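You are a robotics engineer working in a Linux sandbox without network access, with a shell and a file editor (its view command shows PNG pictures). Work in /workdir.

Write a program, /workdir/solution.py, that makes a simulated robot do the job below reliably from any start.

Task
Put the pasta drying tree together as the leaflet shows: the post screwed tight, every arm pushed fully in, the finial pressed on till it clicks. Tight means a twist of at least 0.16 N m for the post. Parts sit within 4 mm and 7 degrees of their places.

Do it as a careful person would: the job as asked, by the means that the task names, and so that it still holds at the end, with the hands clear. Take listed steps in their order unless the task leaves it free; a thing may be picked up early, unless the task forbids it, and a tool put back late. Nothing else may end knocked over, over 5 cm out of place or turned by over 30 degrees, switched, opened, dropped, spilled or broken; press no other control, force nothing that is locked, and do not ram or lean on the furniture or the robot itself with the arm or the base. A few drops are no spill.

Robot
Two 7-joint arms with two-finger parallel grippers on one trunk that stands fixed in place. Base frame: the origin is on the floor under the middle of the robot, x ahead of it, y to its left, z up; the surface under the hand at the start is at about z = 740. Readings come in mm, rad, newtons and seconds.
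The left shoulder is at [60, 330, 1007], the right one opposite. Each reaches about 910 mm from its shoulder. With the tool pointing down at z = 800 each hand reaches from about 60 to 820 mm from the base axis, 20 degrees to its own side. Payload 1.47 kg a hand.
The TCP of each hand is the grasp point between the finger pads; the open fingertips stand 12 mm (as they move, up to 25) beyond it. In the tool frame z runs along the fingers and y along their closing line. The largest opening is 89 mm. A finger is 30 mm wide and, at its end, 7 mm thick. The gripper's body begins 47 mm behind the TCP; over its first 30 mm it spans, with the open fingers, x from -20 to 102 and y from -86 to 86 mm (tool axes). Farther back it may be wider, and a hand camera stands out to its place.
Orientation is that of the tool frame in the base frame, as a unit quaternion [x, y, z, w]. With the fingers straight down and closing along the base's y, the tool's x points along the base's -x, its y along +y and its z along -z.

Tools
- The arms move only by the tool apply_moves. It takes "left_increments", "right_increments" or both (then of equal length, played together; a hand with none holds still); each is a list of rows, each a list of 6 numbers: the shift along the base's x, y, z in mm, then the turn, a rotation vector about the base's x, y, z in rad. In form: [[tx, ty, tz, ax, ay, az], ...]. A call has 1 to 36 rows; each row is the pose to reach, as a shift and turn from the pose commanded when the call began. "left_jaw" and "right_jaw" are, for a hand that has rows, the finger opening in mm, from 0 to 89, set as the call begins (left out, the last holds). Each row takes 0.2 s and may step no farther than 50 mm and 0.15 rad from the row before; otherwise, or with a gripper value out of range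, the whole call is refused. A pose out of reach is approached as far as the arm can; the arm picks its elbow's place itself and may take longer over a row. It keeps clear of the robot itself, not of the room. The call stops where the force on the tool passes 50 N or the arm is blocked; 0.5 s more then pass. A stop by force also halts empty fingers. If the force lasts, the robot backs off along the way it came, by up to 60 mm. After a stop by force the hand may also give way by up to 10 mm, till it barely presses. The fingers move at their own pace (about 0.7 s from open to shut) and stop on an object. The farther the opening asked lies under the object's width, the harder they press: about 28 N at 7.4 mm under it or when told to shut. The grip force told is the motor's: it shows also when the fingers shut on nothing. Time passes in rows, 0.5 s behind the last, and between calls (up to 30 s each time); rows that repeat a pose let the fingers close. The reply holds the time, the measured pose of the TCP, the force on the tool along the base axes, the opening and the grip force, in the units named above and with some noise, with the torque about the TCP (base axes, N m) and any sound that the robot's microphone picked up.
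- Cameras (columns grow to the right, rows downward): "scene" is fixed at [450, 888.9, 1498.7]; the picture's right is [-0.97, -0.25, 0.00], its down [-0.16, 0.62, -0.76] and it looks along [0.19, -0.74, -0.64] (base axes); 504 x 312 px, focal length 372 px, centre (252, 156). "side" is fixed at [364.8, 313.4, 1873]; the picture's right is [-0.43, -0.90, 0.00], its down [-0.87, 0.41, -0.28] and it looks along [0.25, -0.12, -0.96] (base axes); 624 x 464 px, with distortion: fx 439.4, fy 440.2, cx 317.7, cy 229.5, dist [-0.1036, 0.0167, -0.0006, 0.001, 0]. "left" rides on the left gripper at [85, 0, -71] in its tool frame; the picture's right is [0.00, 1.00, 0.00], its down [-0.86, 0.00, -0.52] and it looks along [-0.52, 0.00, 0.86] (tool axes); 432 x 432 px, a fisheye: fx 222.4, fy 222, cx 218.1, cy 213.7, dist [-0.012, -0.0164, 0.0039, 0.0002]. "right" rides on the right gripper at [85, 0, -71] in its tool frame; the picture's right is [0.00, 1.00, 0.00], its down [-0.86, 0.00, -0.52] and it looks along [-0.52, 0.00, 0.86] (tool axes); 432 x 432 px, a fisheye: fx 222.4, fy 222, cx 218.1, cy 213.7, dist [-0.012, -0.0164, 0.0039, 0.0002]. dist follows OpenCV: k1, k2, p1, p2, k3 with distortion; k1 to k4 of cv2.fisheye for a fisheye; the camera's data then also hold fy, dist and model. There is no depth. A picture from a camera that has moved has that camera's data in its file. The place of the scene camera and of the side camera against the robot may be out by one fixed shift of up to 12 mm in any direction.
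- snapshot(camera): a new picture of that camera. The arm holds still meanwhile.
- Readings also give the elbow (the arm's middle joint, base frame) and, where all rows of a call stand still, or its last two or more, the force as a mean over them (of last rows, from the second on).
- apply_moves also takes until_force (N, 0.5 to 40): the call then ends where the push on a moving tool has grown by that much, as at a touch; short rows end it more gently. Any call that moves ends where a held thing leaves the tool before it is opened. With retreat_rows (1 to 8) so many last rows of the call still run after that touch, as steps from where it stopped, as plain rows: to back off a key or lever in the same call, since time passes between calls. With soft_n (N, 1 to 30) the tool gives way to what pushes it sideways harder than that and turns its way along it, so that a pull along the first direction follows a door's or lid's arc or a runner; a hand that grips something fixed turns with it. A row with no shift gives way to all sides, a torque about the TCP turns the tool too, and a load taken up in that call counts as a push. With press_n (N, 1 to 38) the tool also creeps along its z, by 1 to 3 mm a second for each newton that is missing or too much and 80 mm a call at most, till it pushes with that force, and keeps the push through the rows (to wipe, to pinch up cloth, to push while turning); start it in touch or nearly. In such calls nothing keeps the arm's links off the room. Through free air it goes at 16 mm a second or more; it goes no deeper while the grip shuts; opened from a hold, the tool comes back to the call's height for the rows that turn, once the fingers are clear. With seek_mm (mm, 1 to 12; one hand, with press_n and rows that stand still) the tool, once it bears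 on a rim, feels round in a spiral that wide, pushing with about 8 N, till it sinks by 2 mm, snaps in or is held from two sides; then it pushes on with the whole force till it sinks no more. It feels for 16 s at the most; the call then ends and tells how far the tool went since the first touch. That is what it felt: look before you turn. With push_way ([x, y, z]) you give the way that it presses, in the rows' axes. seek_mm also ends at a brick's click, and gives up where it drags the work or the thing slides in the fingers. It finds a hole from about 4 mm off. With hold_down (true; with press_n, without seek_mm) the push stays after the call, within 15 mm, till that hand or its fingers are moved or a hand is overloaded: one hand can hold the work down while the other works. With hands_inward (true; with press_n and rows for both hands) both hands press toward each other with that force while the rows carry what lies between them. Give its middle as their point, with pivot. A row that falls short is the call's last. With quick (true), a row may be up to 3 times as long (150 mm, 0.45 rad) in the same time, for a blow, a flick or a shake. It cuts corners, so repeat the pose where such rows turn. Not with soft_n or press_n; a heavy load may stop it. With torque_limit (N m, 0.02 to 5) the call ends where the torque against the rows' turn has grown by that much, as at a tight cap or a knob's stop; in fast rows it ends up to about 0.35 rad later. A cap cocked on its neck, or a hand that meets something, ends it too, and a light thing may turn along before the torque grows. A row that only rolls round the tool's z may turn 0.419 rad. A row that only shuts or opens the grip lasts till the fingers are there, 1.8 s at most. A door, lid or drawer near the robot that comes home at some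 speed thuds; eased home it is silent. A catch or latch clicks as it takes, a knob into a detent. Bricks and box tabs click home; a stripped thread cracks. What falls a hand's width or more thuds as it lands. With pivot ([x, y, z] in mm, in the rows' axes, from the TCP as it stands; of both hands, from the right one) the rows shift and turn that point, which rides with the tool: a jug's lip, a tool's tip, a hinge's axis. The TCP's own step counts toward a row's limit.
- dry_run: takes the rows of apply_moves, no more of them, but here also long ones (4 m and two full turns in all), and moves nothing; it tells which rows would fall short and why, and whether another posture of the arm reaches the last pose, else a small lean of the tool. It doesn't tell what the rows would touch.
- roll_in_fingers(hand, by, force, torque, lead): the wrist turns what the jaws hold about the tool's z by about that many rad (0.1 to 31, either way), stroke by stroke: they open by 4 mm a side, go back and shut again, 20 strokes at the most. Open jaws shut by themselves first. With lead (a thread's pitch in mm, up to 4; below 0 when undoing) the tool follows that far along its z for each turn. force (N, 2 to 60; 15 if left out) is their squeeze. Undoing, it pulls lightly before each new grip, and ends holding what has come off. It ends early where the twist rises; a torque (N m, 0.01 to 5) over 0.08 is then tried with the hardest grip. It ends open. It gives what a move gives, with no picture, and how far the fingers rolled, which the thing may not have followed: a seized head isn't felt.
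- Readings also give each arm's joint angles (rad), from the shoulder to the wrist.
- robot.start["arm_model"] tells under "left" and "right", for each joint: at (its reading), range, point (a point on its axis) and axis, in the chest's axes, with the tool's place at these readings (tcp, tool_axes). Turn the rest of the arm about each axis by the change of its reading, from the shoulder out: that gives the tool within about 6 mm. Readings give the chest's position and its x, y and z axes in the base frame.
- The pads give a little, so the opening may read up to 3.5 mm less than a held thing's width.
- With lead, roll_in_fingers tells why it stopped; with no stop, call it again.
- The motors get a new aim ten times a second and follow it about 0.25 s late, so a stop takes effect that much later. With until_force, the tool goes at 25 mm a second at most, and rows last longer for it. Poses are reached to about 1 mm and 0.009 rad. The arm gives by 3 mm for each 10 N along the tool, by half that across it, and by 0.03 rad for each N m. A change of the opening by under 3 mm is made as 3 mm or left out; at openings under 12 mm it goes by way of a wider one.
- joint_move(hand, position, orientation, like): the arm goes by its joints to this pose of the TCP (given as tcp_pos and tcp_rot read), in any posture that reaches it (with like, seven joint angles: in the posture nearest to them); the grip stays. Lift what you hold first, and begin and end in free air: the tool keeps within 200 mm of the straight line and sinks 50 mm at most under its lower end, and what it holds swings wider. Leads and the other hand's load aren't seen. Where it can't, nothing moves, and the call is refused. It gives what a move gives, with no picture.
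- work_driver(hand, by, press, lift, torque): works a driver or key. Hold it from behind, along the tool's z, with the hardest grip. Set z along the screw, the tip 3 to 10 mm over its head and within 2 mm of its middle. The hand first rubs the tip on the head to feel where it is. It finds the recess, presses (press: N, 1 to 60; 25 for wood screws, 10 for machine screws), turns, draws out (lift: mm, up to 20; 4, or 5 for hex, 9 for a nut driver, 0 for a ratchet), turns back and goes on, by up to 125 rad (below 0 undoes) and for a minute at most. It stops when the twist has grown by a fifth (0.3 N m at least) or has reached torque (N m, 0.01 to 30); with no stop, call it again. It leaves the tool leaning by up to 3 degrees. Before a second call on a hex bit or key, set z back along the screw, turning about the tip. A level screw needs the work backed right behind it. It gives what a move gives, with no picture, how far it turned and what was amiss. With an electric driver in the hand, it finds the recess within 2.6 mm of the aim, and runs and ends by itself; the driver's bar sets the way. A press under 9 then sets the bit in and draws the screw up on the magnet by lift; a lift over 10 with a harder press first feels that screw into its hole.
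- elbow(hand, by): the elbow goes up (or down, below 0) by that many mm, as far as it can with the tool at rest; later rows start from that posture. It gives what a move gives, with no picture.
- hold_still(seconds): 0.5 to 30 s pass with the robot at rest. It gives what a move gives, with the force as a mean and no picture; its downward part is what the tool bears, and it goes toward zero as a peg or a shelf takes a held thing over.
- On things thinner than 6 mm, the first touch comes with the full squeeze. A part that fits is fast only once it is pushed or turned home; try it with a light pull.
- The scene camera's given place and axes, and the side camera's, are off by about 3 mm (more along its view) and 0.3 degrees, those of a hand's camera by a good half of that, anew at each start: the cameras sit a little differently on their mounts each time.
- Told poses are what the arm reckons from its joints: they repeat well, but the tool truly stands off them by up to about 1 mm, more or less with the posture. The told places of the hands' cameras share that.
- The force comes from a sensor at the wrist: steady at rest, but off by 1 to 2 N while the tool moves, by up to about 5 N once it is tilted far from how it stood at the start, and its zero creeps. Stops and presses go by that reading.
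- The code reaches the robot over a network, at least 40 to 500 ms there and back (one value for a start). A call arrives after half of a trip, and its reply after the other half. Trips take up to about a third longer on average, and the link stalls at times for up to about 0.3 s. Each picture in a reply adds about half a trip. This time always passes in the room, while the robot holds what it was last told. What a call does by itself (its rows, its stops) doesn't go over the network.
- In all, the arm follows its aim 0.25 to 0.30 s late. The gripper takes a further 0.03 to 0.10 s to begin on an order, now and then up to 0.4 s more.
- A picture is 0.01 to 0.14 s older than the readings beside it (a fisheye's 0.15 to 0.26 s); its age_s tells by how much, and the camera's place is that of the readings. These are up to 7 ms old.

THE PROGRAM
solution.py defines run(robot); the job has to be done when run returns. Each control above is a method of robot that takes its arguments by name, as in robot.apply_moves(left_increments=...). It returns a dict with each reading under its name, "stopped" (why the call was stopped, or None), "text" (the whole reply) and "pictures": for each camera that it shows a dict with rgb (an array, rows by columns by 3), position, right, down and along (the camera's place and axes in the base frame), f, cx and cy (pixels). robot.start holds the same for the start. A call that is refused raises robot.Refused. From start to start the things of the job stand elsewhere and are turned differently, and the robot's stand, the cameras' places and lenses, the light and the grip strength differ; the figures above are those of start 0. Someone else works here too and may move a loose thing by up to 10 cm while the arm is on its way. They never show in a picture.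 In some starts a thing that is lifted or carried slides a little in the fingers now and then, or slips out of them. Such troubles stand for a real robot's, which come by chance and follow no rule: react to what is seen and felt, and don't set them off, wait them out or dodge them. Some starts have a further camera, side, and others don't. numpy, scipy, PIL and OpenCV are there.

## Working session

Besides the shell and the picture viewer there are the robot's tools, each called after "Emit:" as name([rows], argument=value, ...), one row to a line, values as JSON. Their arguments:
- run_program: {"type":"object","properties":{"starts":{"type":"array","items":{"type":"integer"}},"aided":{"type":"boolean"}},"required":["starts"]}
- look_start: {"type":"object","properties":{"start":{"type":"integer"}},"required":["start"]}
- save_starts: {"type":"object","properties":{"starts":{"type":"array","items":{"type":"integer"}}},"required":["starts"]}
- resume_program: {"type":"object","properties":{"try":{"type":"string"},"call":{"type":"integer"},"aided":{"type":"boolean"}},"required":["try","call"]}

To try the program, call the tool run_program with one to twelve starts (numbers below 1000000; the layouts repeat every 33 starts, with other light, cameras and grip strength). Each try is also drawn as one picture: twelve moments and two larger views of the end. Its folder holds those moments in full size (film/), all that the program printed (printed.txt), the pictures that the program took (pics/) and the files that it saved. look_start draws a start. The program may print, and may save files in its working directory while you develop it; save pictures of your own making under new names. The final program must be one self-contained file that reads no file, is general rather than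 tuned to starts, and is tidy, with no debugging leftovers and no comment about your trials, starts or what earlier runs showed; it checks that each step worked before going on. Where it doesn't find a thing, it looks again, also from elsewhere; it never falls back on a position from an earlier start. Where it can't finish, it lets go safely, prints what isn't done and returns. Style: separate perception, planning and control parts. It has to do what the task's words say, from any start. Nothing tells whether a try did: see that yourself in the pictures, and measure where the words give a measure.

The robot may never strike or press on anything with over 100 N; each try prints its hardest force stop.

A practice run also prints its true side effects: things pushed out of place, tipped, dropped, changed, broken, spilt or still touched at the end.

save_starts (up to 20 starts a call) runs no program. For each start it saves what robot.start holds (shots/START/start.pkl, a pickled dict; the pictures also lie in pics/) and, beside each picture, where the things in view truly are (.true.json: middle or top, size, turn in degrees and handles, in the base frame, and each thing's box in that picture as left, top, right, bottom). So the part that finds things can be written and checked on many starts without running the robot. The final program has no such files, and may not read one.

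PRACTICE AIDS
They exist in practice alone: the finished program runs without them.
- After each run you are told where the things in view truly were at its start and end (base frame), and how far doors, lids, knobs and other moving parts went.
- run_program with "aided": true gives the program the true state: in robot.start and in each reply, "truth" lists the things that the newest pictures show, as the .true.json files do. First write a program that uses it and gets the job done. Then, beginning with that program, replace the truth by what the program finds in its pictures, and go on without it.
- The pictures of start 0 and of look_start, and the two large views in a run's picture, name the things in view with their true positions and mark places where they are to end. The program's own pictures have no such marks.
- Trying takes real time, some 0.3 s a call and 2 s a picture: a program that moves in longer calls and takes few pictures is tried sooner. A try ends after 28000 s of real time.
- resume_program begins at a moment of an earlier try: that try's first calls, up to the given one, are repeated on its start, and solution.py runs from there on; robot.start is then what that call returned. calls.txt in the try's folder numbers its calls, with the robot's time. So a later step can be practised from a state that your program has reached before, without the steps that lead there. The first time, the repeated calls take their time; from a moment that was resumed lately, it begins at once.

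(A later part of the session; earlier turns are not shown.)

```bash
cd /workdir && cat src/c_planning.py
```

```text
# =============================================================================
# Planning
# =============================================================================

ALL_ROUND = np.radians(np.arange(0, 360, 15.0))
STAGE, HOVER, GOAL = 0, 2, 5        # places on a way down
HOLDER_HEIGHT = HEAD_TOP + 4        # of the TCP of a hand that holds the head by its top


class Arm:
    """One arm's kinematics, for many postures at once."""

    def __init__(self, start, side):
        model = start["arm_model"][side]
        chest, origin = np.array(start["chest axes"], float).T, np.array(start["chest position"], float)
        self.zero = np.array(model["at"], float)
        self.low, self.high = np.array(model["range"], float).T + [[0.15], [-0.15]]
        self.low[3] = 0.62                                  # short of a straight elbow
        self.points = np.array(model["point"]) @ chest.T + origin
        self.axes = unit(np.array(model["axis"]) @ chest.T)
        self.tcp = chest @ model["tcp"] + origin
        self.tool = Rotation.from_matrix(chest @ np.array(model["tool_axes"]).T).as_matrix()
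        self.shoulder = self.points[1]
        self.roll_sign = np.sign(self.axes[6] @ self.tool[:, 2])

    def forward(self, joints):
        """Tool rotations and positions, and the joints' points and axes."""
        change = joints - self.zero
        rotation, shift = np.tile(np.eye(3), (len(joints), 1, 1)), np.zeros((len(joints), 3))
        points, axes = [], []
        for point, axis, angle in zip(self.points, self.axes, change.T[:, :, None, None]):
            points.append(rotation @ point + shift)
            axes.append(rotation @ axis)
            skew = np.cross(np.eye(3), axis)
            rotation = rotation @ (np.eye(3) + np.sin(angle) * skew + (1 - np.cos(angle)) * (skew @ skew))
            shift = points[-1] - rotation @ point
        return rotation @ self.tool, rotation @ self.tcp + shift, np.stack(points, 1), np.stack(axes, 1)

    def solve(self, joints, rotations, positions, steps):
        """Follow tool poses with the least joint motion, as the robot does; also tells which got there."""
        for _ in range(steps):
            rotation, position, points, axes = self.forward(joints)
            error = np.hstack([(positions - position) / 300, turn_vector(rotations @ rotation.swapaxes(1, 2))])
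            reached = length(error) < 0.005
            if reached.all():
                break
            slopes = np.concatenate([np.cross(axes, position[:, None] - points) / 300, axes], 2)
            change = (slopes @ np.linalg.solve(slopes.swapaxes(1, 2) @ slopes + 2e-3 * np.eye(6),
                                               error[..., None]))[..., 0]
            joints = joints + change / np.maximum(1, np.abs(change).max(1, keepdims=True) / 0.45)
        return joints, reached

    def strain(self, joints):
        """How awkward postures are; infinite beyond the joints' ranges."""
        room = np.minimum(joints - self.low, self.high - joints)
        cost = 1.5 * (ramp(room, 0.4, 0) ** 2).sum(1) + np.abs(joints) @ (0.05, 0, 0.25, 0, 0.15, 0, 0)
        return np.where(room.min(1) > 0, cost, np.inf)

    def postures(self, rotations, positions):
        """For each tool pose, a few elbow-up postures that take it, and whether they do."""
        bearing = heading_of(positions - 200 * rotations[..., 2] - self.shoulder) * self.axes[0, 2]
        seeds = np.array([(-0.6 * swing, 0.3, swing, 1.5, 0, 1.2, 0) for swing in (0, -0.7, 0.7)])
        joints = (seeds + np.multiply.outer(bearing, np.eye(7)[0])[:, None]).reshape(-1, 7)
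        rotations, positions = np.repeat(rotations, 3, 0), np.repeat(positions, 3, 0)
        local = self.forward(joints)[0].swapaxes(1, 2) @ rotations
        joints[:, 6] += self.roll_sign * np.arctan2(local[:, 1, 0] - local[:, 0, 1], local[:, 0, 0] + local[:, 1, 1])
        joints, reached = self.solve(joints, rotations, positions, 16)
        joints[:, ::2] = wrap(joints[:, ::2])
        return joints.reshape(-1, 3, 7), reached.reshape(-1, 3)

    def balls(self, joints, tool_balls):
        """Balls in the base frame that cover the links, the hand and what it holds."""
        rotation, position, points, axes = self.forward(joints)
        shoulder, upper, elbow, wrist, flange = (points[:, index] for index in (1, 2, 3, 4, 6))
        forearm = axes[:, 4] * np.sign(((wrist - elbow) * axes[:, 4]).sum(1, keepdims=True))
        centres = [shoulder + part * (upper - shoulder) for part in (0, 0.3, 0.55, 0.8)] + [elbow]
        centres += [wrist - back * forearm for back in (280, 210, 140, 70, 0)]
        centres += [flange - back * rotation[..., 2] for back in (97, 48)]
        radii = np.tile([105.0, 90, 62, 70, 115, 70, 55, 60, 85, 85, 60, 45], (len(joints), 1))
        return np.concatenate([np.dstack([np.stack(centres, 1), radii]),
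                               place_balls(tool_balls, rotation, position)], 1)


class Space:
    """What an arm must keep clear of. It may come close to the parts in near, and touch those in without."""

    def __init__(self, world, other_arm, near=(), without=()):
        self.other_arm = other_arm
        self.close = [Solid((TABLE - 500) * UP, np.eye(3), (3000, 3000, 500), 1)] + world.rests()
        self.wary = world.furniture()
        for part in world.parts("loose", "fitted"):
            if part in without:
                continue
            if part in near or (part.shape is DOWEL and part.state == "loose"):
                self.close += part.solids(1 if part in near else 2.5)
            else:
                self.wary += part.solids(5)

    def gaps(self, balls):
        """The least gap of each set of balls to anything, and to the things to be wary of."""
        flat = balls.reshape(-1, 4)
        to_arm = (cdist(flat[:, :3], self.other_arm[:, :3]) - self.other_arm[:, 3]).min(1) - flat[:, 3] - 12
        wary = np.minimum(self.least_gap(self.wary, flat), to_arm).reshape(balls.shape[:-1]).min(-1)
        return np.minimum(wary, self.least_gap(self.close, flat).reshape(balls.shape[:-1]).min(-1)), wary

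    @staticmethod
    def least_gap(solids, balls, far=60.0):
        least = np.full(len(balls), far)
        for solid in solids:
            near = length(balls[:, :3] - solid.centre) - balls[:, 3] < length(solid.half) + solid.room + far
            least[near] = np.minimum(least[near], solid.gap(balls[near]))
        return least


@dataclass(frozen=True, eq=False)
class Path:
    """Tool positions to go through at one rotation, and the postures at the first and the last of them."""
    cost: float
    index: int
    rotation: np.ndarray
    positions: np.ndarray
    first: np.ndarray
    last: np.ndarray


def choose_path(hand, space, tool_balls, rotations, tracks, costs):
    """The best of many tracks, each with its rotation and cost, that is in reach and clear; or None."""
    arm = hand.arm
    wrists = tracks - 247 * rotations[:, None, :, 2]
    index = np.flatnonzero((length(wrists - arm.shoulder).max(1) < 715) & np.isfinite(costs))
    if len(index):
        gaps, berths = space.gaps(place_balls(tool_balls, rotations[index, None], tracks[index]))
        clear = gaps.min(1) > 0
        index, costs = index[clear], (costs[index] + ramp(berths.min(1), 30, 0))[clear]
    if not len(index):
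        return None
    first, reached = arm.postures(rotations[index], tracks[index, 0])
    index, costs = (np.repeat(values, 3)[reached.ravel()] for values in (index, costs))
    first = joints = first[reached]
    strain = np.zeros(len(first))
    for step in range(tracks.shape[1]):
        if len(index):
            joints, reached = arm.solve(joints, rotations[index], tracks[index, step], 10)
            gaps, berths = space.gaps(arm.balls(joints, tool_balls[:0]))
            strain = np.maximum(strain, arm.strain(joints) + ramp(berths, 40, 0))
            keep = reached & (gaps > 0) & np.isfinite(strain)
            index, costs, first, joints, strain = (a[keep] for a in (index, costs, first, joints, strain))
    if not len(index):
        return None
    costs = costs + strain + 0.06 * np.abs(first - hand.joints).sum(1)
    best = costs.argmin()
    return Path(costs[best], index[best], rotations[index[best]], tracks[index[best]], first[best], joints[best])


def plan_travel(arm, start, goal, space, tool_balls, floor, home, rng):
    """Postures that lead from one posture to another in straight, clear joint moves, or None.

    The hand stays over the floor height, or over the lower of its two ends.
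    """
    ends = np.array([start, goal])
    end_balls = arm.balls(ends, tool_balls)
    end_gaps = space.gaps(end_balls)[0]
    floor = min(floor, (end_balls[..., 2] - end_balls[..., 3]).min()) - 20

    def clear(a, b):
        joints = np.linspace(a, b, int(np.abs(b - a) @ (40, 40, 30, 30, 20, 20, 8)) + 3)
        balls = arm.balls(joints, tool_balls)
        needed = np.minimum(25, (end_gaps - 3 + 50 * cdist(joints, ends)).min(1))
        return (space.gaps(balls)[0] > needed).all() and (balls[..., 2] - balls[..., 3]).min() > floor

    if clear(start, goal):
        return split_travel(arm, [start, goal])
    blends = start + np.multiply.outer(np.linspace(0, 1, 5), goal - start)
    rotations, positions = arm.forward(blends)[:2]
    inward = unit((arm.shoulder - positions) * (1, 1, 0))
    nodes = [ends, [home], blends[rng.integers(5, size=30)] + rng.normal(0, 0.35, (30, 7))]
    for up, back in ((70, 0), (60, 70), (160, 60), (160, 170), (280, 150)):
        joints, reached = arm.solve(blends, rotations, positions + up * UP + back * inward, 12)
        nodes.append(joints[reached])
    nodes = np.vstack(nodes)
    usable = (space.gaps(arm.balls(nodes, tool_balls))[0] > 20) & np.isfinite(arm.strain(nodes))
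    nodes = np.vstack([ends, nodes[2:][usable[2:]]])
    costs = cdist(nodes, nodes, "chebyshev") + 0.3 * cdist(nodes, nodes) + 0.5
    queue, reached = [(0.0, 0.0, [0])], set()
    while queue:
        _, cost, route = heapq.heappop(queue)
        if route[-1] in reached or (len(route) > 1 and not clear(*nodes[route[-2:]])):
            continue
        if route[-1] == 1:
            return split_travel(arm, nodes[route])
        reached.add(route[-1])
        for node in set(range(len(nodes))) - reached:
            so_far = cost + costs[route[-1], node]
            heapq.heappush(queue, (so_far + costs[node, 1] * (node != 1), so_far, route + [node]))
    return None


def split_travel(arm, postures):
    """The same joint path in pieces that each keep near a straight line, as a joint move must."""
    pieces = []
    for a, b in zip(postures[:-1], postures[1:]):
        track = arm.forward(np.linspace(a, b, 15))[1]
        stray = length(track - np.linspace(track[0], track[-1], 15)).max()
        if stray > 130 or track[:, 2].min() < track[[0, -1], 2].min() - 30:
            pieces += split_travel(arm, [a, (a + b) / 2, b])
        else:
            pieces.append(b)
    return pieces


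@dataclass(frozen=True)
class Hold:
    """A way to take a part between the pads."""
    along: float        # where on its axis
    width: float        # how thick it is there
    opening: float      # of the jaws on the way in
    tilt: float         # of the hand, in degrees
    drop: float         # how far the pads' lowest corner is under that place
    sense: int = 0      # of a lying part: whether the camera is toward its top (1) or its foot (-1)
    skew: float = 0.0   # of the jaws against a lying part, which turns as they shut
    cost: float = 0.0

    def pad_point(self):
        """The point of the tool that goes onto the part's axis."""
        sine, cosine = abs(np.sin(np.radians(self.tilt))), np.cos(np.radians(self.tilt))
        inward = min(FINGER_WIDTH / 2, self.drop / (2 * sine + 1e-9))
        return np.array([np.sign(self.tilt) * (inward - FINGER_WIDTH / 2), 0,
                         fingertip(self.width) - (self.drop - inward * sine) / cosine])

    def in_hand(self):
        """The part's pose in the tool frame, once it is held."""
        rotation = pointing(0.0, np.radians(self.tilt))
        axis = rotation.T @ (self.sense * X if self.sense else UP)
        return Pose(self.pad_point() - self.along * axis, axis)

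    def centred(self, pose):
        """A part's pose in the tool frame after the jaws have shut on it."""
        axis = unit(pose.axis * (1, 0, 1))
        return Pose(pose.point(self.along) * (1, 0, 1) - self.along * axis, axis)

    def tool_poses(self, pose):
        """The rotations and positions of the tool that give this hold, and what each costs."""
        if self.sense:
            rolls = np.radians([0, -8, 8, -16, 16, -24, 24])
            plain = pointing(heading_of(self.sense * pose.axis), np.radians(self.tilt))
            rotations = turn(self.skew * UP) @ turn(np.outer(rolls, pose.axis)) @ plain
            costs = 3 * np.abs(rolls)
        else:
            rotations = pointing(ALL_ROUND, np.radians(self.tilt))
            costs = np.zeros(len(rotations))
        return rotations, pose.point(self.along) - rotations @ self.pad_point(), costs + self.cost


def holds_for(part, purpose):
    """Ways to take a part as it stands or lies, cheapest first: to "fit" it or only to "shift" it."""
    shape, holds = part.shape, []
    if shape is BASE:
        holds = [Hold(36, 8, 30, tilt, 7.5, cost=abs(tilt) / 30) for tilt in (0, 12, 24, -15)]
    elif shape is DOWEL and purpose == "fit":
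        holds = [Hold(80 - 26 * sense, 12, 28, tilt, drop, sense, cost=abs(tilt - 45) / 20 + (11 - drop) / 4)
                 for tilt in (45, 35, 55) for drop in (11, 8) for sense in (1, -1)]
    elif shape is DOWEL:
        drop = 9 if part.middle[2] > REST_HEIGHT - 4 > part.middle[2] - 8 else 3.5
        holds = [Hold(80 + off, 12, 28, tilt, drop, sense, cost=abs(tilt) / 15 + abs(off) / 30)
                 for tilt in (0, 10, -10, 25) for off in (0, -25, 25, -68, 68) for sense in (1, -1)]
    elif part.pose.upright:
        along, width = {POST: (102, 42), HEAD: (144, 42), FINIAL: (20, 32)}[shape]
        drop = 14 if shape is HEAD else 11
        holds = [Hold(along, width, width + 24, tilt, drop, cost=abs(tilt - 5) / 45)
                 for tilt in (0, 15, -15, 30, 45, -35, 58)]
    else:
        along, width = {POST: (55, 36), HEAD: (95, 42), FINIAL: (20, 32)}[shape]
        drops = (11,) if shape is FINIAL else (15, 10)
        if purpose == "fit":
            holds = [Hold(along, width, width + 26, tilt, drop, -int(np.sign(tilt)),
                          cost=abs(tilt - 45) / 60 + (drops[0] - drop) / 8)
                     for tilt in (45, 32, 58, -22) for drop in drops]
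        else:
            holds = [Hold(along, width, 86 if skew else width + 26, tilt, drop, sense, skew,
                          cost=tilt / 60 + (drops[0] - drop) / 8 + 2 * abs(skew))
                     for tilt in (0, 25, 45, 60) for drop in drops for sense in (1, -1)
                     for skew in (0, -0.3, 0.3, -0.55, 0.55)]
    return sorted(holds, key=lambda hold: hold.cost)


def way_back(rotations):
    """The direction in which a hand leaves a grasp: in the plane of its pads, between up and backward."""
    closing = rotations[..., 1]
    return unit(unit(UP - closing * closing[..., 2:]) - rotations[..., 2])


def tool_pose(in_hand, pose, closing):
    """The tool's rotation and position that give a held part this pose, its jaws along closing."""
    rotation = frame(pose.axis, closing) @ frame(in_hand.axis, Y).T
    return rotation, pose.foot - rotation @ in_hand.foot


def tip_first(shape, in_hand):
    """An arm is the same at both ends; call the end that stands out before the fingers its foot."""
    return in_hand.reversed(shape.length) if shape is DOWEL and in_hand.axis[0] > 0 else in_hand


def way_down(positions, backs, stage, hover):
    """Tracks down to tool positions along these directions, from a stage by way of a hover height."""
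    stage = max(stage, hover)
    rises = np.array([stage, (stage + hover) / 2, hover, 0.6 * hover, 0.25 * hover, 0])
    return positions[:, None] + rises[:, None] * (backs / backs[..., 2:])[..., None, :]


def plan_site(world, shoulders):
    """Where the base should stand so that both hands reach over it, and the parts in its way there."""
    start = world.base.pose.foot[:2]
    sites = np.vstack([start, grid((380, 680), (-220, 221), 10.0).reshape(-1, 2)])
    reach = cdist(sites, shoulders[:, :2]).max(1)
    overhang = np.maximum(BASE.radius + 5 - world.inside_table(sites), 0)
    shift = length(sites - start)
    costs = ((np.maximum(reach - 585, 0) / 22) ** 2 + overhang / 6 + 2 * ramp(sites[:, 0], 470, 400)
             + 1.2 * (shift > 0) + shift / 400 + 100 * (reach > 636) + 100 * (overhang > 45))
    track = start + np.linspace(0, 1, 16)[:, None, None] * (sites - start)
    discs = np.concatenate([track, np.broadcast_to((TABLE + 15, BASE.radius), track.shape)], -1)

    def gaps(solids):
        return np.min([solid.gap(discs) for solid in solids], 0)

    def hits(solids):
        gap = gaps(solids)
        return gap.min(0) < np.minimum(10, gap[0] - 1)

    arms = [solid for arm in world.arms if arm.state == "loose" for solid in arm.solids(0)]
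    costs += 100 * hits(world.furniture() + world.rests() + arms)
    if arms:
        costs += 2 * ramp(gaps(arms)[-1], 70, 0)
    blocked = {part: hits(part.solids(0)) for part in world.parts("loose") if part.shape in (POST, HEAD, FINIAL)}
    if world.finial in blocked:
        blocked[world.finial] |= length(sites - world.finial.middle[:2]) < 150
    best = np.argmin(costs + 2.5 * sum(blocked.values()))
    return at_height(sites[best], TABLE), [part for part in blocked if blocked[part][best]], costs[best] < 100


def free_spots(world, part, shoulder, keep_clear, count=14):
    """Places on the table where a part can be put down and taken up again, and what each costs."""
    spots = grid((300, 800), (-440, 441), 20.0).reshape(-1, 2)
    size = part.shape.length / 2 if RESTING[part.shape][0][1] else part.shape.radius
    balls = np.column_stack([spots, np.full(len(spots), TABLE + 15), np.full(len(spots), size)])
    solids = world.furniture() + world.rests() + [
        solid for other in world.parts("loose", "fitted") if other is not part for solid in other.solids(0)]
    gaps = np.min([solid.gap(balls) for solid in solids] + [world.inside_table(spots) - size - 10], 0)
    gaps = np.minimum(gaps, (cdist(spots, keep_clear[:, :2]) - keep_clear[:, 2]).min(1) - size + 20)
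    costs = (length(spots - part.middle[:2]) / 500 + 1.5 * ramp(gaps, 70, 20)
             + 3 * ramp(length(spots - shoulder[:2]), 560, 760) + 100 * (gaps < 20))
    chosen = []
    for index in np.argsort(costs):
        if costs[index] < 100 and len(chosen) < count and all(length(spots[index] - spots[chosen]) > 35):
            chosen.append(index)
    return spots[chosen], costs[chosen]


@dataclass(frozen=True, eq=False)
class Grasp:
    cost: float
    hand: object
    part: Part
    hold: Hold
    path: Path


@dataclass(frozen=True, eq=False)
class Station:
    """How the hands share the fitting of arms: one holds the head, the other comes from this heading."""
    cost: float
    holder: object
    holder_path: Path
    heading: float


class Planner:
    """Chooses hands, holds and ways. A hand that need not stay where it is counts as parked."""

    def __init__(self, world):
        self.world = world
        self.tries = Counter()
        self.rng = np.random.default_rng(0)

    def space(self, hand, near=(), without=()):
        other = hand.other
        return Space(self.world, other.balls(None if other.stays else other.lookout), near, without)

    def floor(self):
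        """The height over which a hand passes anything loose, wherever that has been put."""
        return TABLE + (185 if self.world.head.state == "loose" else 75)

    def travel(self, hand, joints):
        space = Space(self.world, hand.other.balls())
        for _ in range(4):
            if route := plan_travel(hand.arm, hand.joints, joints, space, hand.tool_balls(), self.floor(),
                                    hand.lookout, self.rng):
                return route
        return None

    def way_to_view(self, hand, spot):
        """To where the hand's camera is at this spot and looks down."""
        rotations = pointing(ALL_ROUND, CAMERA_TILT)
        return choose_path(hand, self.space(hand), hand.tool_balls(), rotations,
                           (spot - rotations @ CAMERA_IN_TOOL)[:, None], np.zeros(len(rotations)))

    def way_to_take(self, hand, part, hold, drag=None, only=None):
        rotations, positions, costs = hold.tool_poses(part.pose)
        if only is not None:
            costs = np.where(np.arange(len(costs)) == only, costs, np.inf)
        stage = 80 if part.shape is HEAD else self.floor() - part.pose.point(hold.along)[2] + hold.drop
        tracks = way_down(positions, way_back(rotations), stage, 58 if part.shape is HEAD else 50)
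        if drag is not None:
            tracks = np.hstack([tracks, positions[:, None] + np.outer((0.33, 0.67, 1), drag), tracks[:, :1] + drag])
        return choose_path(hand, self.space(hand, [part]), hand_balls(hold.opening), rotations, tracks, costs)

    def way_to_set(self, hand, shape, in_hand, pose, depth=0.0):
        """Down with a held part to this pose, over a pin that long, and away from it with open jaws."""
        rotations, positions = tool_pose(in_hand, pose, level(ALL_ROUND) @ pose.rotation.T)
        usable = rotations[:, 2, 2] < -0.05
        top = pose.point(shape.length)[2] + (0 if pose.upright else shape.radius)
        backs = np.where(usable[:, None], way_back(rotations), UP)
        tracks = np.hstack([way_down(positions, UP, self.floor() - pose.foot[2], depth + 28),
                            way_down(positions, backs, 0, top - positions[0, 2] + 45)[:, HOVER + 1:1:-1]])
        return choose_path(hand, self.space(hand, self.world.tree()), hand_balls(2 * shape.radius + 18),
                           rotations, tracks, np.where(usable, 2 * np.abs(rotations[:, 2, 1]), np.inf))

    def way_from_above(self, hand, height, headings):
        """Straight down over the tree, the camera toward one of these headings."""
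        tracks = way_down(np.tile(self.world.on_axis(height), (len(headings), 1)), UP, self.floor() + 23 - height, 42)
        return choose_path(hand, self.space(hand, self.world.tree()), hand_balls(62), pointing(headings, 0.0),
                           tracks, np.zeros(len(headings)))

    def way_to_brace(self, hand):
        """Down with shut fingers to just over the base's rim, where that is over the table."""
        tilts = np.radians([45, 55, 65])
        rotations = np.concatenate([pointing(ALL_ROUND + np.pi, tilt) for tilt in tilts])
        spots = np.tile(self.world.on_axis(BASE_TOP + 4) + 80 * level(ALL_ROUND), (len(tilts), 1))
        positions = spots - rotations @ (-FINGER_WIDTH / 2, 0, fingertip(0))
        costs = np.where(self.world.inside_table(spots) > 10, 0.0, np.inf)
        return choose_path(hand, self.space(hand, [self.world.base]), hand_balls(0), rotations,
                           way_down(positions, way_back(rotations), 70, 30), costs)

    def way_to_hole(self, hand, in_hand, hole, heading, holder_balls):
        """In with an arm from outside the circle of the others; then up, and aside to look at it."""
        outward, across = level(heading), level(heading + np.pi / 2)
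        rotation, position = tool_pose(in_hand, self.world.arm_pose(hole, heading), across)
        leave = 35 * way_back(rotation)
        tracks = position + np.array([np.vstack([np.outer((205, 150, 100, 60, 30, 0), outward), leave,
                                                 leave + 15 * UP + 65 * outward + aside * across])
                                      for aside in (-80, 80)])
        space = Space(self.world, holder_balls, self.world.tree(), self.world.fitted_arms())
        return choose_path(hand, space, hand_balls(30), np.array([rotation] * 2), tracks, np.zeros(2))

    def station(self, hand, in_hand, holes):
        """The best way for this hand to fit arms to these holes while the other holds the head, or None."""
        holder, stations = hand.other, []
        toward = heading_of(hand.arm.shoulder - self.world.on_axis(0))
        for heading in toward + np.radians(np.arange(-75, 76, 15)):
            held = self.way_from_above(holder, HOLDER_HEIGHT, np.array([heading + np.pi]))
            if held:
                balls = holder.arm.balls(held.last[None], hand_balls(62))[0]
                paths = [self.way_to_hole(hand, in_hand, hole, heading, balls) for hole in (holes[0], holes[-1])]
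                if all(paths):
                    stations.append(Station(held.cost + max(path.cost for path in paths), holder, held, heading))
        return min(stations, key=lambda station: station.cost, default=None)

    def grasp(self, part, purpose, hands, onward=None, drag=None):
        """The cheapest grasp of a part from which onward(hand, in_hand) finds a way too, or None."""
        best = None
        for hold, hand in itertools.product(holds_for(part, purpose), hands):
            if best and best.cost < hold.cost + 1:
                break
            path = self.way_to_take(hand, part, hold, drag)
            further = path and (onward(hand, tip_first(part.shape, hold.in_hand())) if onward else path)
            if further:
                across = ramp(part.middle[1] * np.sign(hand.arm.shoulder[1]), 50, -250)
                cost = path.cost + (further.cost if onward else 0) + 2 * across + 0.7 * self.tries[hand, part, hold]
                if (best is None or cost < best.cost) and self.leads_out(hand, part, hold, path):
                    best = Grasp(cost, hand, part, hold, path)
        return best

    def leads_out(self, hand, part, hold, path):
        """Whether the arm gets from the start of this path to its lookout with the part in the hand."""
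        balls = hand_balls(hold.opening)
        if part.shape is not BASE:
            balls = np.vstack([balls, part_balls(part.shape, hold.in_hand())])
        space = self.space(hand, without=[part])
        return (space.gaps(hand.arm.balls(path.first[None], balls))[0] > 5
                and plan_travel(hand.arm, path.first, hand.lookout, space, balls, self.floor(), hand.lookout, self.rng))

    def resting_places(self, part, hands, keep_clear):
        """Poses in which a part can be put down and from which it can be taken for fitting, best first."""
        world, shape = self.world, part.shape
        if shape is DOWEL:
            taken = [arm.middle for arm in world.parts("loose") if arm.shape is DOWEL]
            poses = [(0, slot) for slot in world.slots
                     if all(length(slot.point(DOWEL.length / 2) - middle) > 20 for middle in taken)]
        else:
            poses, (height, lying) = [], RESTING[shape][0]
            for hand in hands:
                for spot, cost in zip(*free_spots(world, part, hand.arm.shoulder, keep_clear)):
                    homeward = heading_of(hand.arm.shoulder[:2] - spot)
                    for swing in (0, -0.7, 0.7, -1.3, 1.3) if lying else (0,):
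                        axis = level(homeward + swing) if lying else UP
                        poses.append((cost + 0.3 * abs(swing), Pose(at_height(spot, height) - shape.length / 2 * axis, axis)))
        for _, pose in sorted(poses, key=lambda item: item[0]):
            trial = Part(shape, pose)
            if any(self.way_to_take(hand, trial, hold) for hold in holds_for(trial, "fit") for hand in hands):
                yield pose

    def way_to_rest(self, hand, shape, in_hand, places):
        """The first of these places to which a held part can be brought, and the way there; or None."""
        for place in places:
            for pose in (place, place.reversed(shape.length)) if shape is DOWEL else (place,):
                if path := self.way_to_set(hand, shape, in_hand, pose):
                    return pose, path
        return None
```

```bash
cd /workdir && cat src/d_control.py
```

```text
# =============================================================================
# Control
# =============================================================================

class Hand:
    """Moves one arm, and keeps track of what its gripper holds."""

    def __init__(self, robot, side, readings):
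        self.robot, self.side, self.readings = robot, side, readings
        self.arm = Arm(robot.start, side)
        self.other = None
        self.mount_error = np.zeros(3)
        self.commanded = None       # rotation and position, while they are known
        self.width = None           # of what the jaws are shut on
        self.part = None            # that it carries
        self.in_hand = None         # that part's pose in the tool frame
        self.way_out = []           # tool poses that lead back to free air, the nearest last
        self.busy = False           # whether it works on the tree together with the other hand
        self.clicked = False
        rotation = pointing(0.0, CAMERA_TILT)
        position = np.array([390, 0.88 * self.arm.shoulder[1], TABLE + 510]) - rotation @ CAMERA_IN_TOOL
        self.lookout = self.arm.postures(rotation[None], position[None])[0][0, 0]

    def reading(self, name):
        return np.array(self.readings[f"{self.side}_{name}"], float)

    position = property(lambda self: self.reading("tcp_pos"))
    rotation = property(lambda self: Rotation.from_quat(self.reading("tcp_rot")).as_matrix())
    joints = property(lambda self: self.reading("joint angles"))
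    opening = property(lambda self: float(np.clip(self.reading("gripper_width"), 0, 89)))
    force = property(lambda self: self.reading("contact_force"))
    torque = property(lambda self: self.reading("ft_torque"))
    aim = property(lambda self: self.commanded or (self.rotation, self.position))
    stays = property(lambda self: self.busy or self.part is not None)
    parked = property(lambda self: np.abs(self.joints - self.lookout).max() < 0.25)
    held_pose = property(lambda self: self.in_hand.moved(self.rotation, self.position))

    def tool_balls(self):
        balls = hand_balls(self.opening)
        return np.vstack([balls, part_balls(self.part.shape, self.in_hand)]) if self.part else balls

    def balls(self, joints=None):
        return self.arm.balls((self.joints if joints is None else joints)[None], self.tool_balls())[0]

    def call(self, control, **arguments):
        try:
            reply = getattr(self.robot, control)(**arguments)
        except self.robot.Refused as refusal:
            raise Setback(f"the {self.side} arm refused: {refusal}") from refusal
        self.readings.update(reply)
        self.clicked |= any(sound in str(reply.get("heard")) for sound in ("snap", "click"))
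        if self.part and self.opening < self.width - 4.5:
            part, self.part = self.part, None
            part.lose()
            raise Setback(f"the {part.shape.name} slipped out of the fingers")
        return reply

    def picture(self):
        return self.call("snapshot", camera=self.side)["pictures"][self.side]

    def run(self, rows, jaw=None, **options):
        """Play rows, which count from the commanded pose; returns why they were stopped, or None."""
        rows, before, self.commanded = np.asarray(rows, float), self.commanded, None
        if jaw is not None:
            options[f"{self.side}_jaw"] = float(jaw)
        stopped = self.call("apply_moves", **{f"{self.side}_increments": rows.tolist()}, **options)["stopped"]
        if before and not stopped and length(before[1] + rows[-1, :3] - self.position) < 12:
            self.commanded = turn(rows[-1, 3:]) @ before[0], before[1] + rows[-1, :3]
        else:
            self.commanded = self.rotation, self.position
        return stopped

    def move(self, rotation, position, pace=0.7):
        """Go straight to a pose, starting and ending gently."""
        step = np.append(position - self.aim[1], turn_vector(rotation @ self.aim[0].T))
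        count = int(np.clip(np.ceil(1.5 * max(length(step[:3]) / 48, length(step[3:]) / 0.145) / pace), 1, 35))
        share = np.append(np.arange(1, count + 1) / count, 1)
        stopped = self.run(np.outer(share ** 2 * (3 - 2 * share), step))
        if stopped or length(position - self.position) > 15:
            raise Setback(f"the {self.side} hand was held up ({stopped or 'out of reach'})")

    def advance(self, rotation, position):
        """Move, and remember the way back."""
        self.way_out.append(self.aim)
        self.move(rotation, position)

    def shift(self, vector):
        self.run([np.append(vector, np.zeros(3))])

    def feel(self, goal, force, *slow):
        """Go toward a position until a touch, slowly in these ranges of the way left; tells whether it touched."""
        way = goal - self.aim[1]
        left = np.linspace(length(way), 0, 200)
        paces = np.full(len(left), 5.0)
        for low, high in slow:
            paces[(left >= low) & (left <= high)] = 1.0
        rows = np.cumsum(length(way) / len(left) / paces)
        count = int(np.clip(np.ceil(rows[-1]), 1, 35))
        shares = np.interp(np.linspace(0, rows[-1], count + 1)[1:], rows, np.linspace(0, 1, len(left)))
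        return bool(self.run(np.outer(np.append(shares, 1), np.append(way, np.zeros(3))), until_force=force))

    def press(self, way, force, **options):
        if not self.run(np.zeros((5, 6)), press_n=force, push_way=list(map(float, way)), **options):
            self.commanded = None

    def roll(self, angle, step=0.4, **options):
        """Turn about the vertical through the TCP, with the tool pointing straight down."""
        count = int(np.clip(np.ceil(abs(angle) / step), 1, 35))
        rows = np.outer(np.append(np.arange(1, count + 1), count) * angle / count, np.append(np.zeros(3), UP))
        return self.run(rows, **options) if abs(angle) > 0.005 else None

    def roll_room(self, direction):
        """How far the wrist can still roll counterclockwise (1) or clockwise (-1), seen from above."""
        wrist = self.joints[6]
        room = wrist - self.arm.low[6] if direction * self.arm.roll_sign > 0 else self.arm.high[6] - wrist
        return max(room - 0.12, 0.0)

    def set_jaw(self, opening):
        for _ in range(3):
            if abs(self.opening - opening) >= 4:
                self.run(np.zeros((1, 6)), opening)

    def grip(self, width, name):
        """Shut the jaws on a thing this wide."""
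        self.width = width
        self.run(np.zeros((1, 6)), 0)
        for _ in range(3):
            if self.opening > width + 1.5:
                self.run(np.zeros((1, 6)), 0)
        if not width - 4 < self.opening < width + 2.5:
            raise Setback(f"the {self.side} hand did not get hold of the {name}")

    def release(self):
        width, self.width, self.part = self.width, None, None
        if width is not None:
            self.set_jaw(min(max(width, self.opening) + 18, 89))

    def withdraw(self):
        """Let go of anything that it does not carry, and go back to free air the way it came."""
        self.busy = False
        if not self.part:
            self.release()
        while self.way_out:
            self.move(*self.way_out.pop())

    def go_by_joints(self, joints):
        rotation, position = (value[0] for value in self.arm.forward(joints[None])[:2])
        self.commanded = None
        reply = self.call("joint_move", hand=self.side, position=position.tolist(), like=joints.tolist(),
                          orientation=Rotation.from_matrix(rotation).as_quat().tolist())
        if reply["stopped"]:
            raise Setback(f"the {self.side} arm was held up ({reply['stopped']})")
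        self.commanded = rotation, position
```

```bash
cd /workdir && cat src/e_task.py
```

```text
# =============================================================================
# The job
# =============================================================================

TIGHT, TIGHTENING = 0.22, 0.27      # N m: the least twist to accept, and the twist to go for
VIEWPOINTS = np.array([(600, 430, 1150), (600, -430, 1150), (650, 120, 1230), (650, -120, 1230),
                       (330, 60, 1230), (330, 500, 1100), (330, -500, 1100)], float)
NO_DISCS = np.array([(0.0, 0.0, 0.0)])


class Job:
    """The leaflet's steps in their order: post, head, arms from low to high, finial."""

    def __init__(self, robot):
        readings = dict(robot.start)
        self.robot, self.world = robot, World()
        self.hands = left, right = [Hand(robot, side, readings) for side in SIDES]
        left.other, right.other = right, left
        self.eyes = Eyes(robot, self.hands, self.world)
        self.planner = Planner(self.world)
        self.room_known = self.tight = False
        self.to_turn = 0.0          # what the post still has to be turned, at the most
        self.station = None

    # ---- the order of work --------------------------------------------------

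    def steps_left(self):
        world = self.world
        steps = [("the post is not on the base", self.stand_post, world.post.state == "fitted"),
                 ("the post is not screwed tight", self.screw_post, self.tight),
                 ("the head is not on the post", self.fit_head, world.head.state == "fitted"),
                 (f"only {len(world.fitted_arms())} of {len(world.arms)} arms are in", self.fit_arm,
                  len(world.fitted_arms()) == len(world.arms)),
                 ("the finial is not pressed on", self.fit_finial, world.finial.state == "fitted")]
        return [(lack, step) for lack, step, done in steps if not done]

    def work(self):
        in_a_row = in_all = 0
        while self.steps_left() and in_a_row < 8 and in_all < 30:
            try:
                if in_a_row or not self.room_known:
                    self.take_stock(put_down=in_a_row % 2 == 0)
                self.steps_left()[0][1]()
                in_a_row = 0
            except Setback as setback:
                print(f"Setback: {setback}.")
                in_a_row, in_all = in_a_row + 1, in_all + 1

    def finish(self):
        """Leave nothing in the hands, take them away, and say how far the job got."""
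        for action, _, hand in itertools.product((self.put_down, self.park), range(2), self.hands):
            try:
                action(hand)
            except Setback as setback:
                print(f"While clearing up: {setback}.")
        lacks = [lack for lack, _ in self.steps_left()]
        print("Not done: " + "; ".join(lacks) + "." if lacks else "The tree is put together.")

    # ---- getting about and looking ------------------------------------------

    def travel(self, hand, joints):
        hand.withdraw()
        if not hand.other.stays and joints is not hand.lookout:
            self.park(hand.other)
        route = self.planner.travel(hand, joints)
        if route is None:
            raise Setback(f"the {hand.side} arm has no clear way")
        for posture in route:
            hand.go_by_joints(posture)

    def park(self, hand):
        hand.withdraw()
        if not hand.parked:
            self.travel(hand, hand.lookout)

    def go_to(self, hand, path, what):
        """Bring a hand to where a path begins."""
        if path is None:
            raise Setback(f"the {hand.side} hand has no way to {what}")
        self.travel(hand, path.first)

    def take_stock(self, put_down):
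        """Take both hands back and see where everything is, from more places if need be."""
        self.station = None
        for hand in self.hands:
            hand.withdraw()
        for hand in sorted(self.hands, key=lambda hand: self.planner.travel(hand, hand.lookout) is None):
            self.park(hand)
        if self.room_known:
            views = [self.eyes.hand_view(hand) for hand in self.hands]
        else:
            views, self.room_known = self.eyes.learn_room(), True
        self.eyes.confirm(views)
        if not any(self.eyes.search(views) for views in itertools.chain([views], self.further_views())):
            for part in self.world.kit:
                part.astray |= part.pose is None
        if self.world.fitted_arms() and self.world.base.pose is not None:
            self.eyes.measure_arms(views)
        for hand in self.hands if put_down else ():
            self.put_down(hand)

    def further_views(self):
        for camera in ("scene", "side"):
            if camera in self.robot.start["pictures"]:
                yield [self.eyes.fixed_view(camera)]
        for spot in VIEWPOINTS:
            hand = min(self.hands, key=lambda hand: length(hand.arm.shoulder - spot))
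            if path := self.planner.way_to_view(hand, spot):
                self.travel(hand, path.first)
                yield [self.eyes.hand_view(hand)]

    @staticmethod
    def require(*parts):
        for part in parts:
            if part.pose is None:
                raise Setback(f"the {part.shape.name} cannot be found")

    # ---- handling parts -----------------------------------------------------

    def close_on(self, grasp, drag=None):
        """Come down on a loose part, measuring it on the way, and shut the jaws on it."""
        hand, part, hold, path = grasp.hand, grasp.part, grasp.hold, grasp.path
        self.planner.tries[hand, part, hold] += 1
        self.travel(hand, path.first)
        hand.set_jaw(hold.opening)
        for place in (STAGE, HOVER) if length(path.positions[HOVER] - hand.position) > 35 else (HOVER,):
            if place == HOVER:
                hand.advance(path.rotation, path.positions[HOVER])
            self.eyes.follow(hand, part)
            path = self.planner.way_to_take(hand, part, hold, drag, only=path.index)
            if path is None or length(turn_vector(path.rotation @ hand.rotation.T)) > 0.4:
                raise Setback(f"the {part.shape.name} has to be taken in another way")
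        hand.settle(path.rotation, path.positions[HOVER])
        hand.way_out.append((hand.rotation, hand.position))
        if hand.feel(path.positions[GOAL] - hand.position, 5):
            raise Setback(f"the fingers touched something on their way to the {part.shape.name}")
        hand.settle(path.rotation, path.positions[GOAL])
        hand.grip(hold.width, part.shape.name)

    def take(self, grasp):
        hand, part = grasp.hand, grasp.part
        self.close_on(grasp)
        hand.in_hand = tip_first(part.shape, grasp.hold.centred(part.pose.seen_from(hand.rotation, hand.position)))
        hand.part, part.state, part.astray = part, "held", False
        hand.way_out[1:] = [(hand.rotation, hand.position + 18 * UP)]
        hand.withdraw()

    def leave(self, hand, pose, state, path):
        """Open the jaws and go away from a part that has been put in its place."""
        hand.part.pose, hand.part.state = pose, state
        hand.way_out = [(hand.rotation, hand.position + path.positions[-1] - path.positions[GOAL])]
        hand.release()
        hand.withdraw()

    def put_down(self, hand, places=None):
        """Put what the hand carries in a free place."""
        if not hand.part:
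            return
        part = hand.part
        places = places or itertools.islice(self.planner.resting_places(part, self.hands, self.tree_disc()), 25)
        pose, path = self.planner.way_to_rest(hand, part.shape, hand.in_hand, places) or (None, None)
        self.go_to(hand, path, f"a free place for the {part.shape.name}")
        hand.advance(path.rotation, path.positions[HOVER])
        hand.feel(path.positions[GOAL] - 6 * UP - hand.position, 3, last=11)
        self.leave(hand, pose, "loose", path)

    def tree_disc(self):
        base = self.world.base.pose
        return NO_DISCS if base is None else np.array([at_height(base.foot, BASE.radius + 70)])

    def shift(self, part, keep_clear):
        """Move a loose part out of these discs (x, y, radius), to where it can be taken for fitting."""
        planner = self.planner
        places = list(itertools.islice(planner.resting_places(part, self.hands, keep_clear), 12))

        def onward(hand, in_hand):
            return (planner.way_to_rest(hand, part.shape, in_hand, places) or (None, None))[1]

        grasp = planner.grasp(part, "shift", [hand for hand in self.hands if not hand.part], onward)
        if grasp is None:
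            raise Setback(f"the {part.shape.name} is out of reach")
        self.take(grasp)
        self.put_down(grasp.hand, places)

    def fetch(self, part, onward):
        """Get a part into a hand, held so that onward(hand, in_hand) finds a way; returns the hand."""
        self.require(part)
        for hand in self.hands:
            if hand.part is part and onward(hand, hand.in_hand):
                return hand
            self.put_down(hand)
        grasp = self.planner.grasp(part, "fit", self.hands, onward)
        if grasp is None:
            self.shift(part, self.tree_disc())
            grasp = self.planner.grasp(part, "fit", self.hands, onward)
        if grasp is None:
            raise Setback(f"the {part.shape.name} cannot be brought to its place")
        self.take(grasp)
        return grasp.hand

    @staticmethod
    def push_in(hand, seat, depth, force):
        """Slide the held part along its axis into a seat this deep; returns how far short it stops."""
        rotation, position = tool_pose(hand.in_hand, seat, hand.rotation[:, 1])
        hand.settle(rotation, position + (depth + 4) * seat.axis, hand.in_hand.foot)
        if depth < 12:
            hand.feel(-(depth + 7) * seat.axis, force, last=depth + 7)
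        elif not hand.feel(-9 * seat.axis, force, last=9):
            hand.feel(-(depth - 1) * seat.axis, force, last=8)
        return (hand.held_pose.foot - seat.foot) @ seat.axis

    def stack(self, part, height, depth):
        """Lower a part over a pin this long on the tree's axis; returns the hand and its path."""
        world, eyes = self.world, self.eyes

        def way(hand, in_hand):
            return self.planner.way_to_set(hand, part.shape, in_hand, Pose(world.on_axis(height), UP), depth)

        self.require(world.base)
        hand = self.fetch(part, way)
        path = way(hand, hand.in_hand)
        self.go_to(hand, path, "the top of the tree")
        eyes.follow(hand, world.base)
        hand.way_out = [(hand.rotation, hand.position)]
        for _ in range(3):
            above = Pose(world.on_axis(height + depth + 28), UP)
            hand.move(*tool_pose(hand.in_hand, above, hand.rotation[:, 1]))
            view = eyes.hand_view(hand)
            eyes.measure_held(hand, view)
            if part is world.finial:
                eyes.measure_head(view, [3 * X, 3 * Y])
            else:
                eyes.follow(hand, world.base, view)
            if self.push_in(hand, Pose(world.on_axis(height), UP), depth, 4) < depth / 2:
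                return hand, path
            if part is not world.finial:
                hand.press(-UP, 8, seek_mm=6)
                if hand.held_pose.foot[2] - height < depth / 2:
                    world.place_tree(hand.held_pose.foot)
                    return hand, path
            hand.shift(8 * UP)
        raise Setback(f"the {part.shape.name} does not go onto its pin")

    # ---- the base and the post ----------------------------------------------

    def place_base(self):
        """Slide the base by its stud to where both hands reach over it."""
        world = self.world
        for _ in range(5):
            self.require(world.base)
            site, blockers, usable = plan_site(world, np.array([hand.arm.shoulder for hand in self.hands]))
            drag = site - world.base.pose.foot
            if not usable:
                raise Setback("there is no place for the base that both hands reach")
            if length(drag) < 1:
                return
            for hand in self.hands:
                self.put_down(hand)
            if blockers:
                track = np.linspace(world.base.pose.foot, site, 8)
                self.shift(blockers[0], np.array([at_height(spot, BASE.radius + 50) for spot in track]))
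                continue
            grasp = self.planner.grasp(world.base, "shift", self.hands, drag=drag)
            if grasp is None:
                raise Setback("the base is out of reach")
            hand = grasp.hand
            self.close_on(grasp, drag)
            start, drag = hand.position, site - world.base.pose.foot
            try:
                hand.move(hand.rotation, start + drag, pace=0.3)
            finally:
                moved = hand.position - start
                hand.way_out = [(rotation, position + moved) for rotation, position in hand.way_out[:1]]
                world.place_tree(world.base.pose.foot + moved)
            hand.withdraw()
            self.eyes.follow(hand, world.base)
        raise Setback("the base does not come to a good place")

    def stand_post(self):
        world = self.world
        self.place_base()
        hand, path = self.stack(world.post, BASE_TOP + THREAD_LENGTH, STUD_LENGTH - THREAD_LENGTH)
        self.leave(hand, Pose(world.on_axis(BASE_TOP + THREAD_LENGTH), UP), "fitted", path)
        self.to_turn = 2 * np.pi * (THREAD_TURNS + 0.3)

    def screw_post(self):
        """Run the post down its thread, then tighten it while the other hand holds the base down."""
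        world = self.world
        self.require(world.base)
        ways = {hand: self.planner.way_from_above(hand, SHOULDER + 10, ALL_ROUND) for hand in self.hands}
        hand = min(ways, key=lambda hand: ways[hand].cost if ways[hand] else np.inf)
        self.go_to(hand, ways[hand], "the top of the post")
        hand.set_jaw(62)
        self.eyes.follow(hand, world.base)
        rotation = pointing(heading_of(hand.rotation[:, 0]), 0.0)
        hand.settle(rotation, world.on_axis(hand.position[2]))
        hand.way_out = [(hand.rotation, hand.position)]
        try:
            if hand.feel(world.on_axis(SHOULDER + 10) - hand.position, 5):
                raise Setback("the fingers touched something on their way to the post")
            hand.settle(rotation, world.on_axis(SHOULDER + 10))
            self.run_down(hand)
            world.place_tree(hand.position)
            self.tighten(hand)
        finally:
            hand.way_out = [(hand.rotation, at_height(hand.position, ways[hand].positions[STAGE, 2]))]
        hand.withdraw()
        self.check_post_height(hand)
        self.tight = True

    def grip_post(self, hand):
        try:
            hand.grip(2 * POST.radius, "post")
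        except Setback:
            if hand.opening < 15:
                self.world.post.lose()
            raise

    def run_down(self, hand):
        """Turn the post in long strokes. The base is free and turns along once the post is down."""
        while self.to_turn > 0:
            hand.roll(hand.roll_room(1))
            self.grip_post(hand)
            hand.shift(-UP)
            stroke = hand.roll_room(-1)
            if hand.roll(-stroke)["stopped"]:
                raise Setback("the post does not turn")
            self.to_turn -= stroke
            hand.release()

    def tighten(self, hand):
        helper = hand.other
        away = heading_of(hand.position - helper.arm.shoulder)
        hand.roll(np.clip((away + 0.3 - heading_of(hand.rotation[:, 0])) % (2 * np.pi), 0.9, hand.roll_room(1)))
        hand.stays = True
        path = self.planner.way_to_brace(helper)
        helper.set_jaw(0)
        self.go_to(helper, path, "the rim of the base")
        helper.advance(path.rotation, path.positions[HOVER])
        if not helper.feel(path.positions[GOAL] - 8 * UP - helper.position, 3, last=10):
            raise Setback("the base is not felt under the fingers")
        helper.press(-UP, 15, hold_down=True)
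        for _ in range(9):
            self.grip_post(hand)
            slack, start = hand.torque[2], hand.rotation
            hand.roll(-0.8, step=0.04, torque_limit=TIGHTENING)
            twist = abs(hand.torque[2] - slack)
            hand.release()
            if twist >= TIGHT:
                print(f"The post is tight, at {twist:.2f} N m.")
                helper.withdraw()
                return
            hand.roll(turn_vector(start @ hand.rotation.T)[2])
        self.to_turn = 2 * np.pi * THREAD_TURNS
        raise Setback("the post does not get tight")

    def check_post_height(self, hand):
        """Touch the top of the tenon: a post that is tight but not down has taken its thread askew."""
        hand.set_jaw(0)
        hand.way_out = [(hand.rotation, hand.position)]
        top = SHOULDER + TENON_LENGTH + fingertip(0)
        touched = hand.feel((top - 4 - hand.position[2]) * UP, 3, last=10)
        proud = hand.position[2] - top
        hand.withdraw()
        if not touched or proud > THREAD_LENGTH / 2:
            self.to_turn = 2 * np.pi * THREAD_TURNS
            raise Setback("the post is not down on the base")

    # ---- the head, the arms and the finial ----------------------------------

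    def fit_head(self):
        world = self.world
        hand, path = self.stack(world.head, SHOULDER, TENON_LENGTH)
        if abs(hand.held_pose.foot[2] - SHOULDER) > 3:
            hand.press(-UP, 12)
        if hand.held_pose.foot[2] - SHOULDER > 4:
            raise Setback("the head does not go all the way down")
        self.leave(hand, Pose(world.on_axis(SHOULDER), UP), "fitted", path)

    def fit_arm(self):
        """Fit one arm to the lowest empty hole, while the other hand holds the head and turns it."""
        world, planner = self.world, self.planner
        self.require(world.base)
        holes = sorted(set(range(len(world.arms))) - {arm.hole for arm in world.fitted_arms()})
        hand = self.fetch_arm(holes)
        station = self.station
        if not station.holder.stays:
            self.come_over_head(station)
        path = planner.way_to_hole(hand, hand.in_hand, holes[0], station.heading, station.holder.balls())
        self.go_to(hand, path, "the next hole")
        if world.hole_heading is None:
            self.find_holes(hand, station)
        self.turn_head(station, wrap(station.heading - world.hole_heading - HOLE_ANGLES[holes[0]]))
        self.let_go_of_arm(hand, self.insert_arm(hand, holes[0]), path)

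    def fetch_arm(self, holes):
        """Get an arm into a hand and settle which hand holds the head; returns the hand with the arm."""
        world, planner = self.world, self.planner
        for hand in self.hands:
            if hand.part:
                self.station = planner.station(hand, hand.in_hand, holes)
                if self.station:
                    return hand
                self.put_down(hand)
        arms = [arm for arm in world.parts("loose") if arm.shape is DOWEL]
        if not arms:
            raise Setback("no further arm can be found")
        if self.station:
            hand, station = self.station.holder.other, self.station
            own = [arm for arm in arms if arm.middle[1] * np.sign(hand.arm.shoulder[1]) > 0]
            grasp = self.best_arm(own, hand, lambda hand, in_hand: planner.way_to_hole(
                hand, in_hand, holes[0], station.heading, station.holder.balls()))
            if grasp:
                self.take(grasp)
                return hand
            station.holder.withdraw()
            self.station = None
        grasps = [grasp for hand in self.hands if (grasp := self.best_arm(arms, hand))]
        for grasp in sorted(grasps, key=lambda grasp: grasp.cost):
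            if planner.station(grasp.hand, tip_first(DOWEL, grasp.hold.in_hand()), holes):
                self.take(grasp)
                break
        else:
            self.shift(arms[0], self.tree_disc())
        return self.fetch_arm(holes)

    def best_arm(self, arms, hand, onward=None):
        grasps = [self.planner.grasp(arm, "fit", [hand], onward) for arm in arms]
        return min(filter(None, grasps), key=lambda grasp: grasp.cost, default=None)

    def come_over_head(self, station):
        """Bring the holder's open jaws down around the top of the head."""
        holder, path = station.holder, station.holder_path
        self.travel(holder, path.first)
        holder.set_jaw(62)
        view = self.eyes.hand_view(holder)
        self.eyes.follow(holder, self.world.base, view)
        self.eyes.measure_head(view, [3 * X, 3 * Y])
        holder.settle(path.rotation, self.world.on_axis(holder.position[2]))
        holder.way_out = [(holder.rotation, holder.position)]
        if holder.feel(self.world.on_axis(HOLDER_HEIGHT) - holder.position, 4):
            raise Setback("the fingers touched something on their way to the head")
        holder.stays = True

    def find_holes(self, hand, station):
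        """Look at the bare head from the side, turning it if its holes do not show well."""
        rotation, position = hand.rotation, hand.position
        hand.advance(rotation, position - 110 * level(station.heading) + 25 * UP)
        for _ in range(4):
            view = self.eyes.hand_view(hand)
            self.eyes.measure_head(view, [2 * level(station.heading + np.pi / 2)])
            if self.eyes.measure_holes(view):
                return hand.withdraw()
            self.turn_head(station, 1.2)
        raise Setback("the holes in the head cannot be made out")

    def turn_head(self, station, angle):
        """Turn the head on its tenon. The holder ends as it began, and presses the tree onto the table."""
        world, holder = self.world, station.holder
        rotation = station.holder_path.rotation
        holder.release()
        self.eyes.measure_head(self.eyes.hand_view(holder), [2 * X, 2 * Y])
        holder.settle(rotation, world.on_axis(HOLDER_HEIGHT))
        way_out, holder.way_out = holder.way_out, []
        try:
            run_up = np.sign(angle) * min(abs(angle), holder.roll_room(-np.sign(angle)))
            holder.roll(-run_up)
            holder.grip(2 * HEAD.radius, "head")
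            start = holder.rotation
            holder.roll(angle, step=0.2)
            if world.hole_heading is not None:
                world.turn_head(world.hole_heading + heading_of(holder.rotation[:, 0]) - heading_of(start[:, 0]))
            if abs(angle - run_up) > 0.05:
                holder.release()
                holder.roll(run_up - angle)
                holder.grip(2 * HEAD.radius, "head")
        finally:
            holder.way_out = [(holder.rotation, at_height(holder.position, way_out[0][1][2]))]
        holder.shift(-2.5 * UP)

    def insert_arm(self, hand, hole):
        world, eyes, arm = self.world, self.eyes, hand.part

        def seat():
            return world.arm_pose(hole, world.hole_heading + HOLE_ANGLES[hole])

        def stand_off(gap):
            return tool_pose(hand.in_hand, seat().shifted((HOLE_DEPTH + gap) * seat().axis), hand.rotation[:, 1])

        hand.advance(*stand_off(45))
        slide, pitch = 2.0, 0.01
        for _ in range(4):
            hand.move(*stand_off(18), pace=0.4)
            view = eyes.hand_view(hand)
            eyes.measure_head(view, [2 * np.cross(UP, seat().axis)])
            eyes.measure_held(hand, view, slide, pitch)
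            eyes.measure_hole(view, hole)
            short = self.push_in(hand, seat(), HOLE_DEPTH, 5)
            if 3 < short < HOLE_DEPTH - 6:
                hand.press(-seat().axis, 7)
                short = (hand.held_pose.foot - seat().foot) @ seat().axis
            if short < 3:
                break
            if short > HOLE_DEPTH - 4:
                hand.in_hand = hand.in_hand.shifted((HOLE_DEPTH - short) * hand.in_hand.axis)
                slide, pitch = 0.3, 0.05
        else:
            raise Setback("the arm does not go into its hole")
        arm.state, arm.hole, arm.pose = "fitted", hole, seat()
        return arm

    def let_go_of_arm(self, hand, arm, path):
        """Open the jaws and look at the arm from above; push it again if it stands out."""
        for _ in range(3):
            rotation, position = hand.rotation, hand.position
            lifted, aside = position + path.positions[GOAL + 1:] - path.positions[GOAL]
            hand.way_out = [(rotation, aside), (rotation, lifted)]
            hand.release()
            hand.withdraw()
            protrusion = self.eyes.protrusion(self.eyes.hand_view(hand), arm)
            if protrusion is None:
                arm.lose()
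                raise Setback("the arm did not stay in its hole")
            if protrusion < 3:
                print(f"Arm {arm.hole + 1} is in.")
                return
            hand.advance(rotation, lifted)
            hand.advance(rotation, position)
            hand.grip(2 * DOWEL.radius, "arm")
            hand.feel(-(protrusion + 3) * arm.pose.axis, 7, last=8)
        raise Setback("the arm does not go fully in")

    def fit_finial(self):
        world = self.world
        for hand in self.hands:
            hand.withdraw()
            hand.clicked = False
        self.station = None
        hand, path = self.stack(world.finial, HEAD_TOP, PEG_LENGTH)
        for force in (10, 14, 18, 24):
            if not hand.clicked:
                hand.press(-UP, force)
        if not hand.clicked:
            raise Setback("the finial does not click")
        self.leave(hand, Pose(world.on_axis(HEAD_TOP), UP), "fitted", path)
        print("The finial has clicked.")


def run(robot):
    job = Job(robot)
    try:
        job.work()
    finally:
        job.finish()
```

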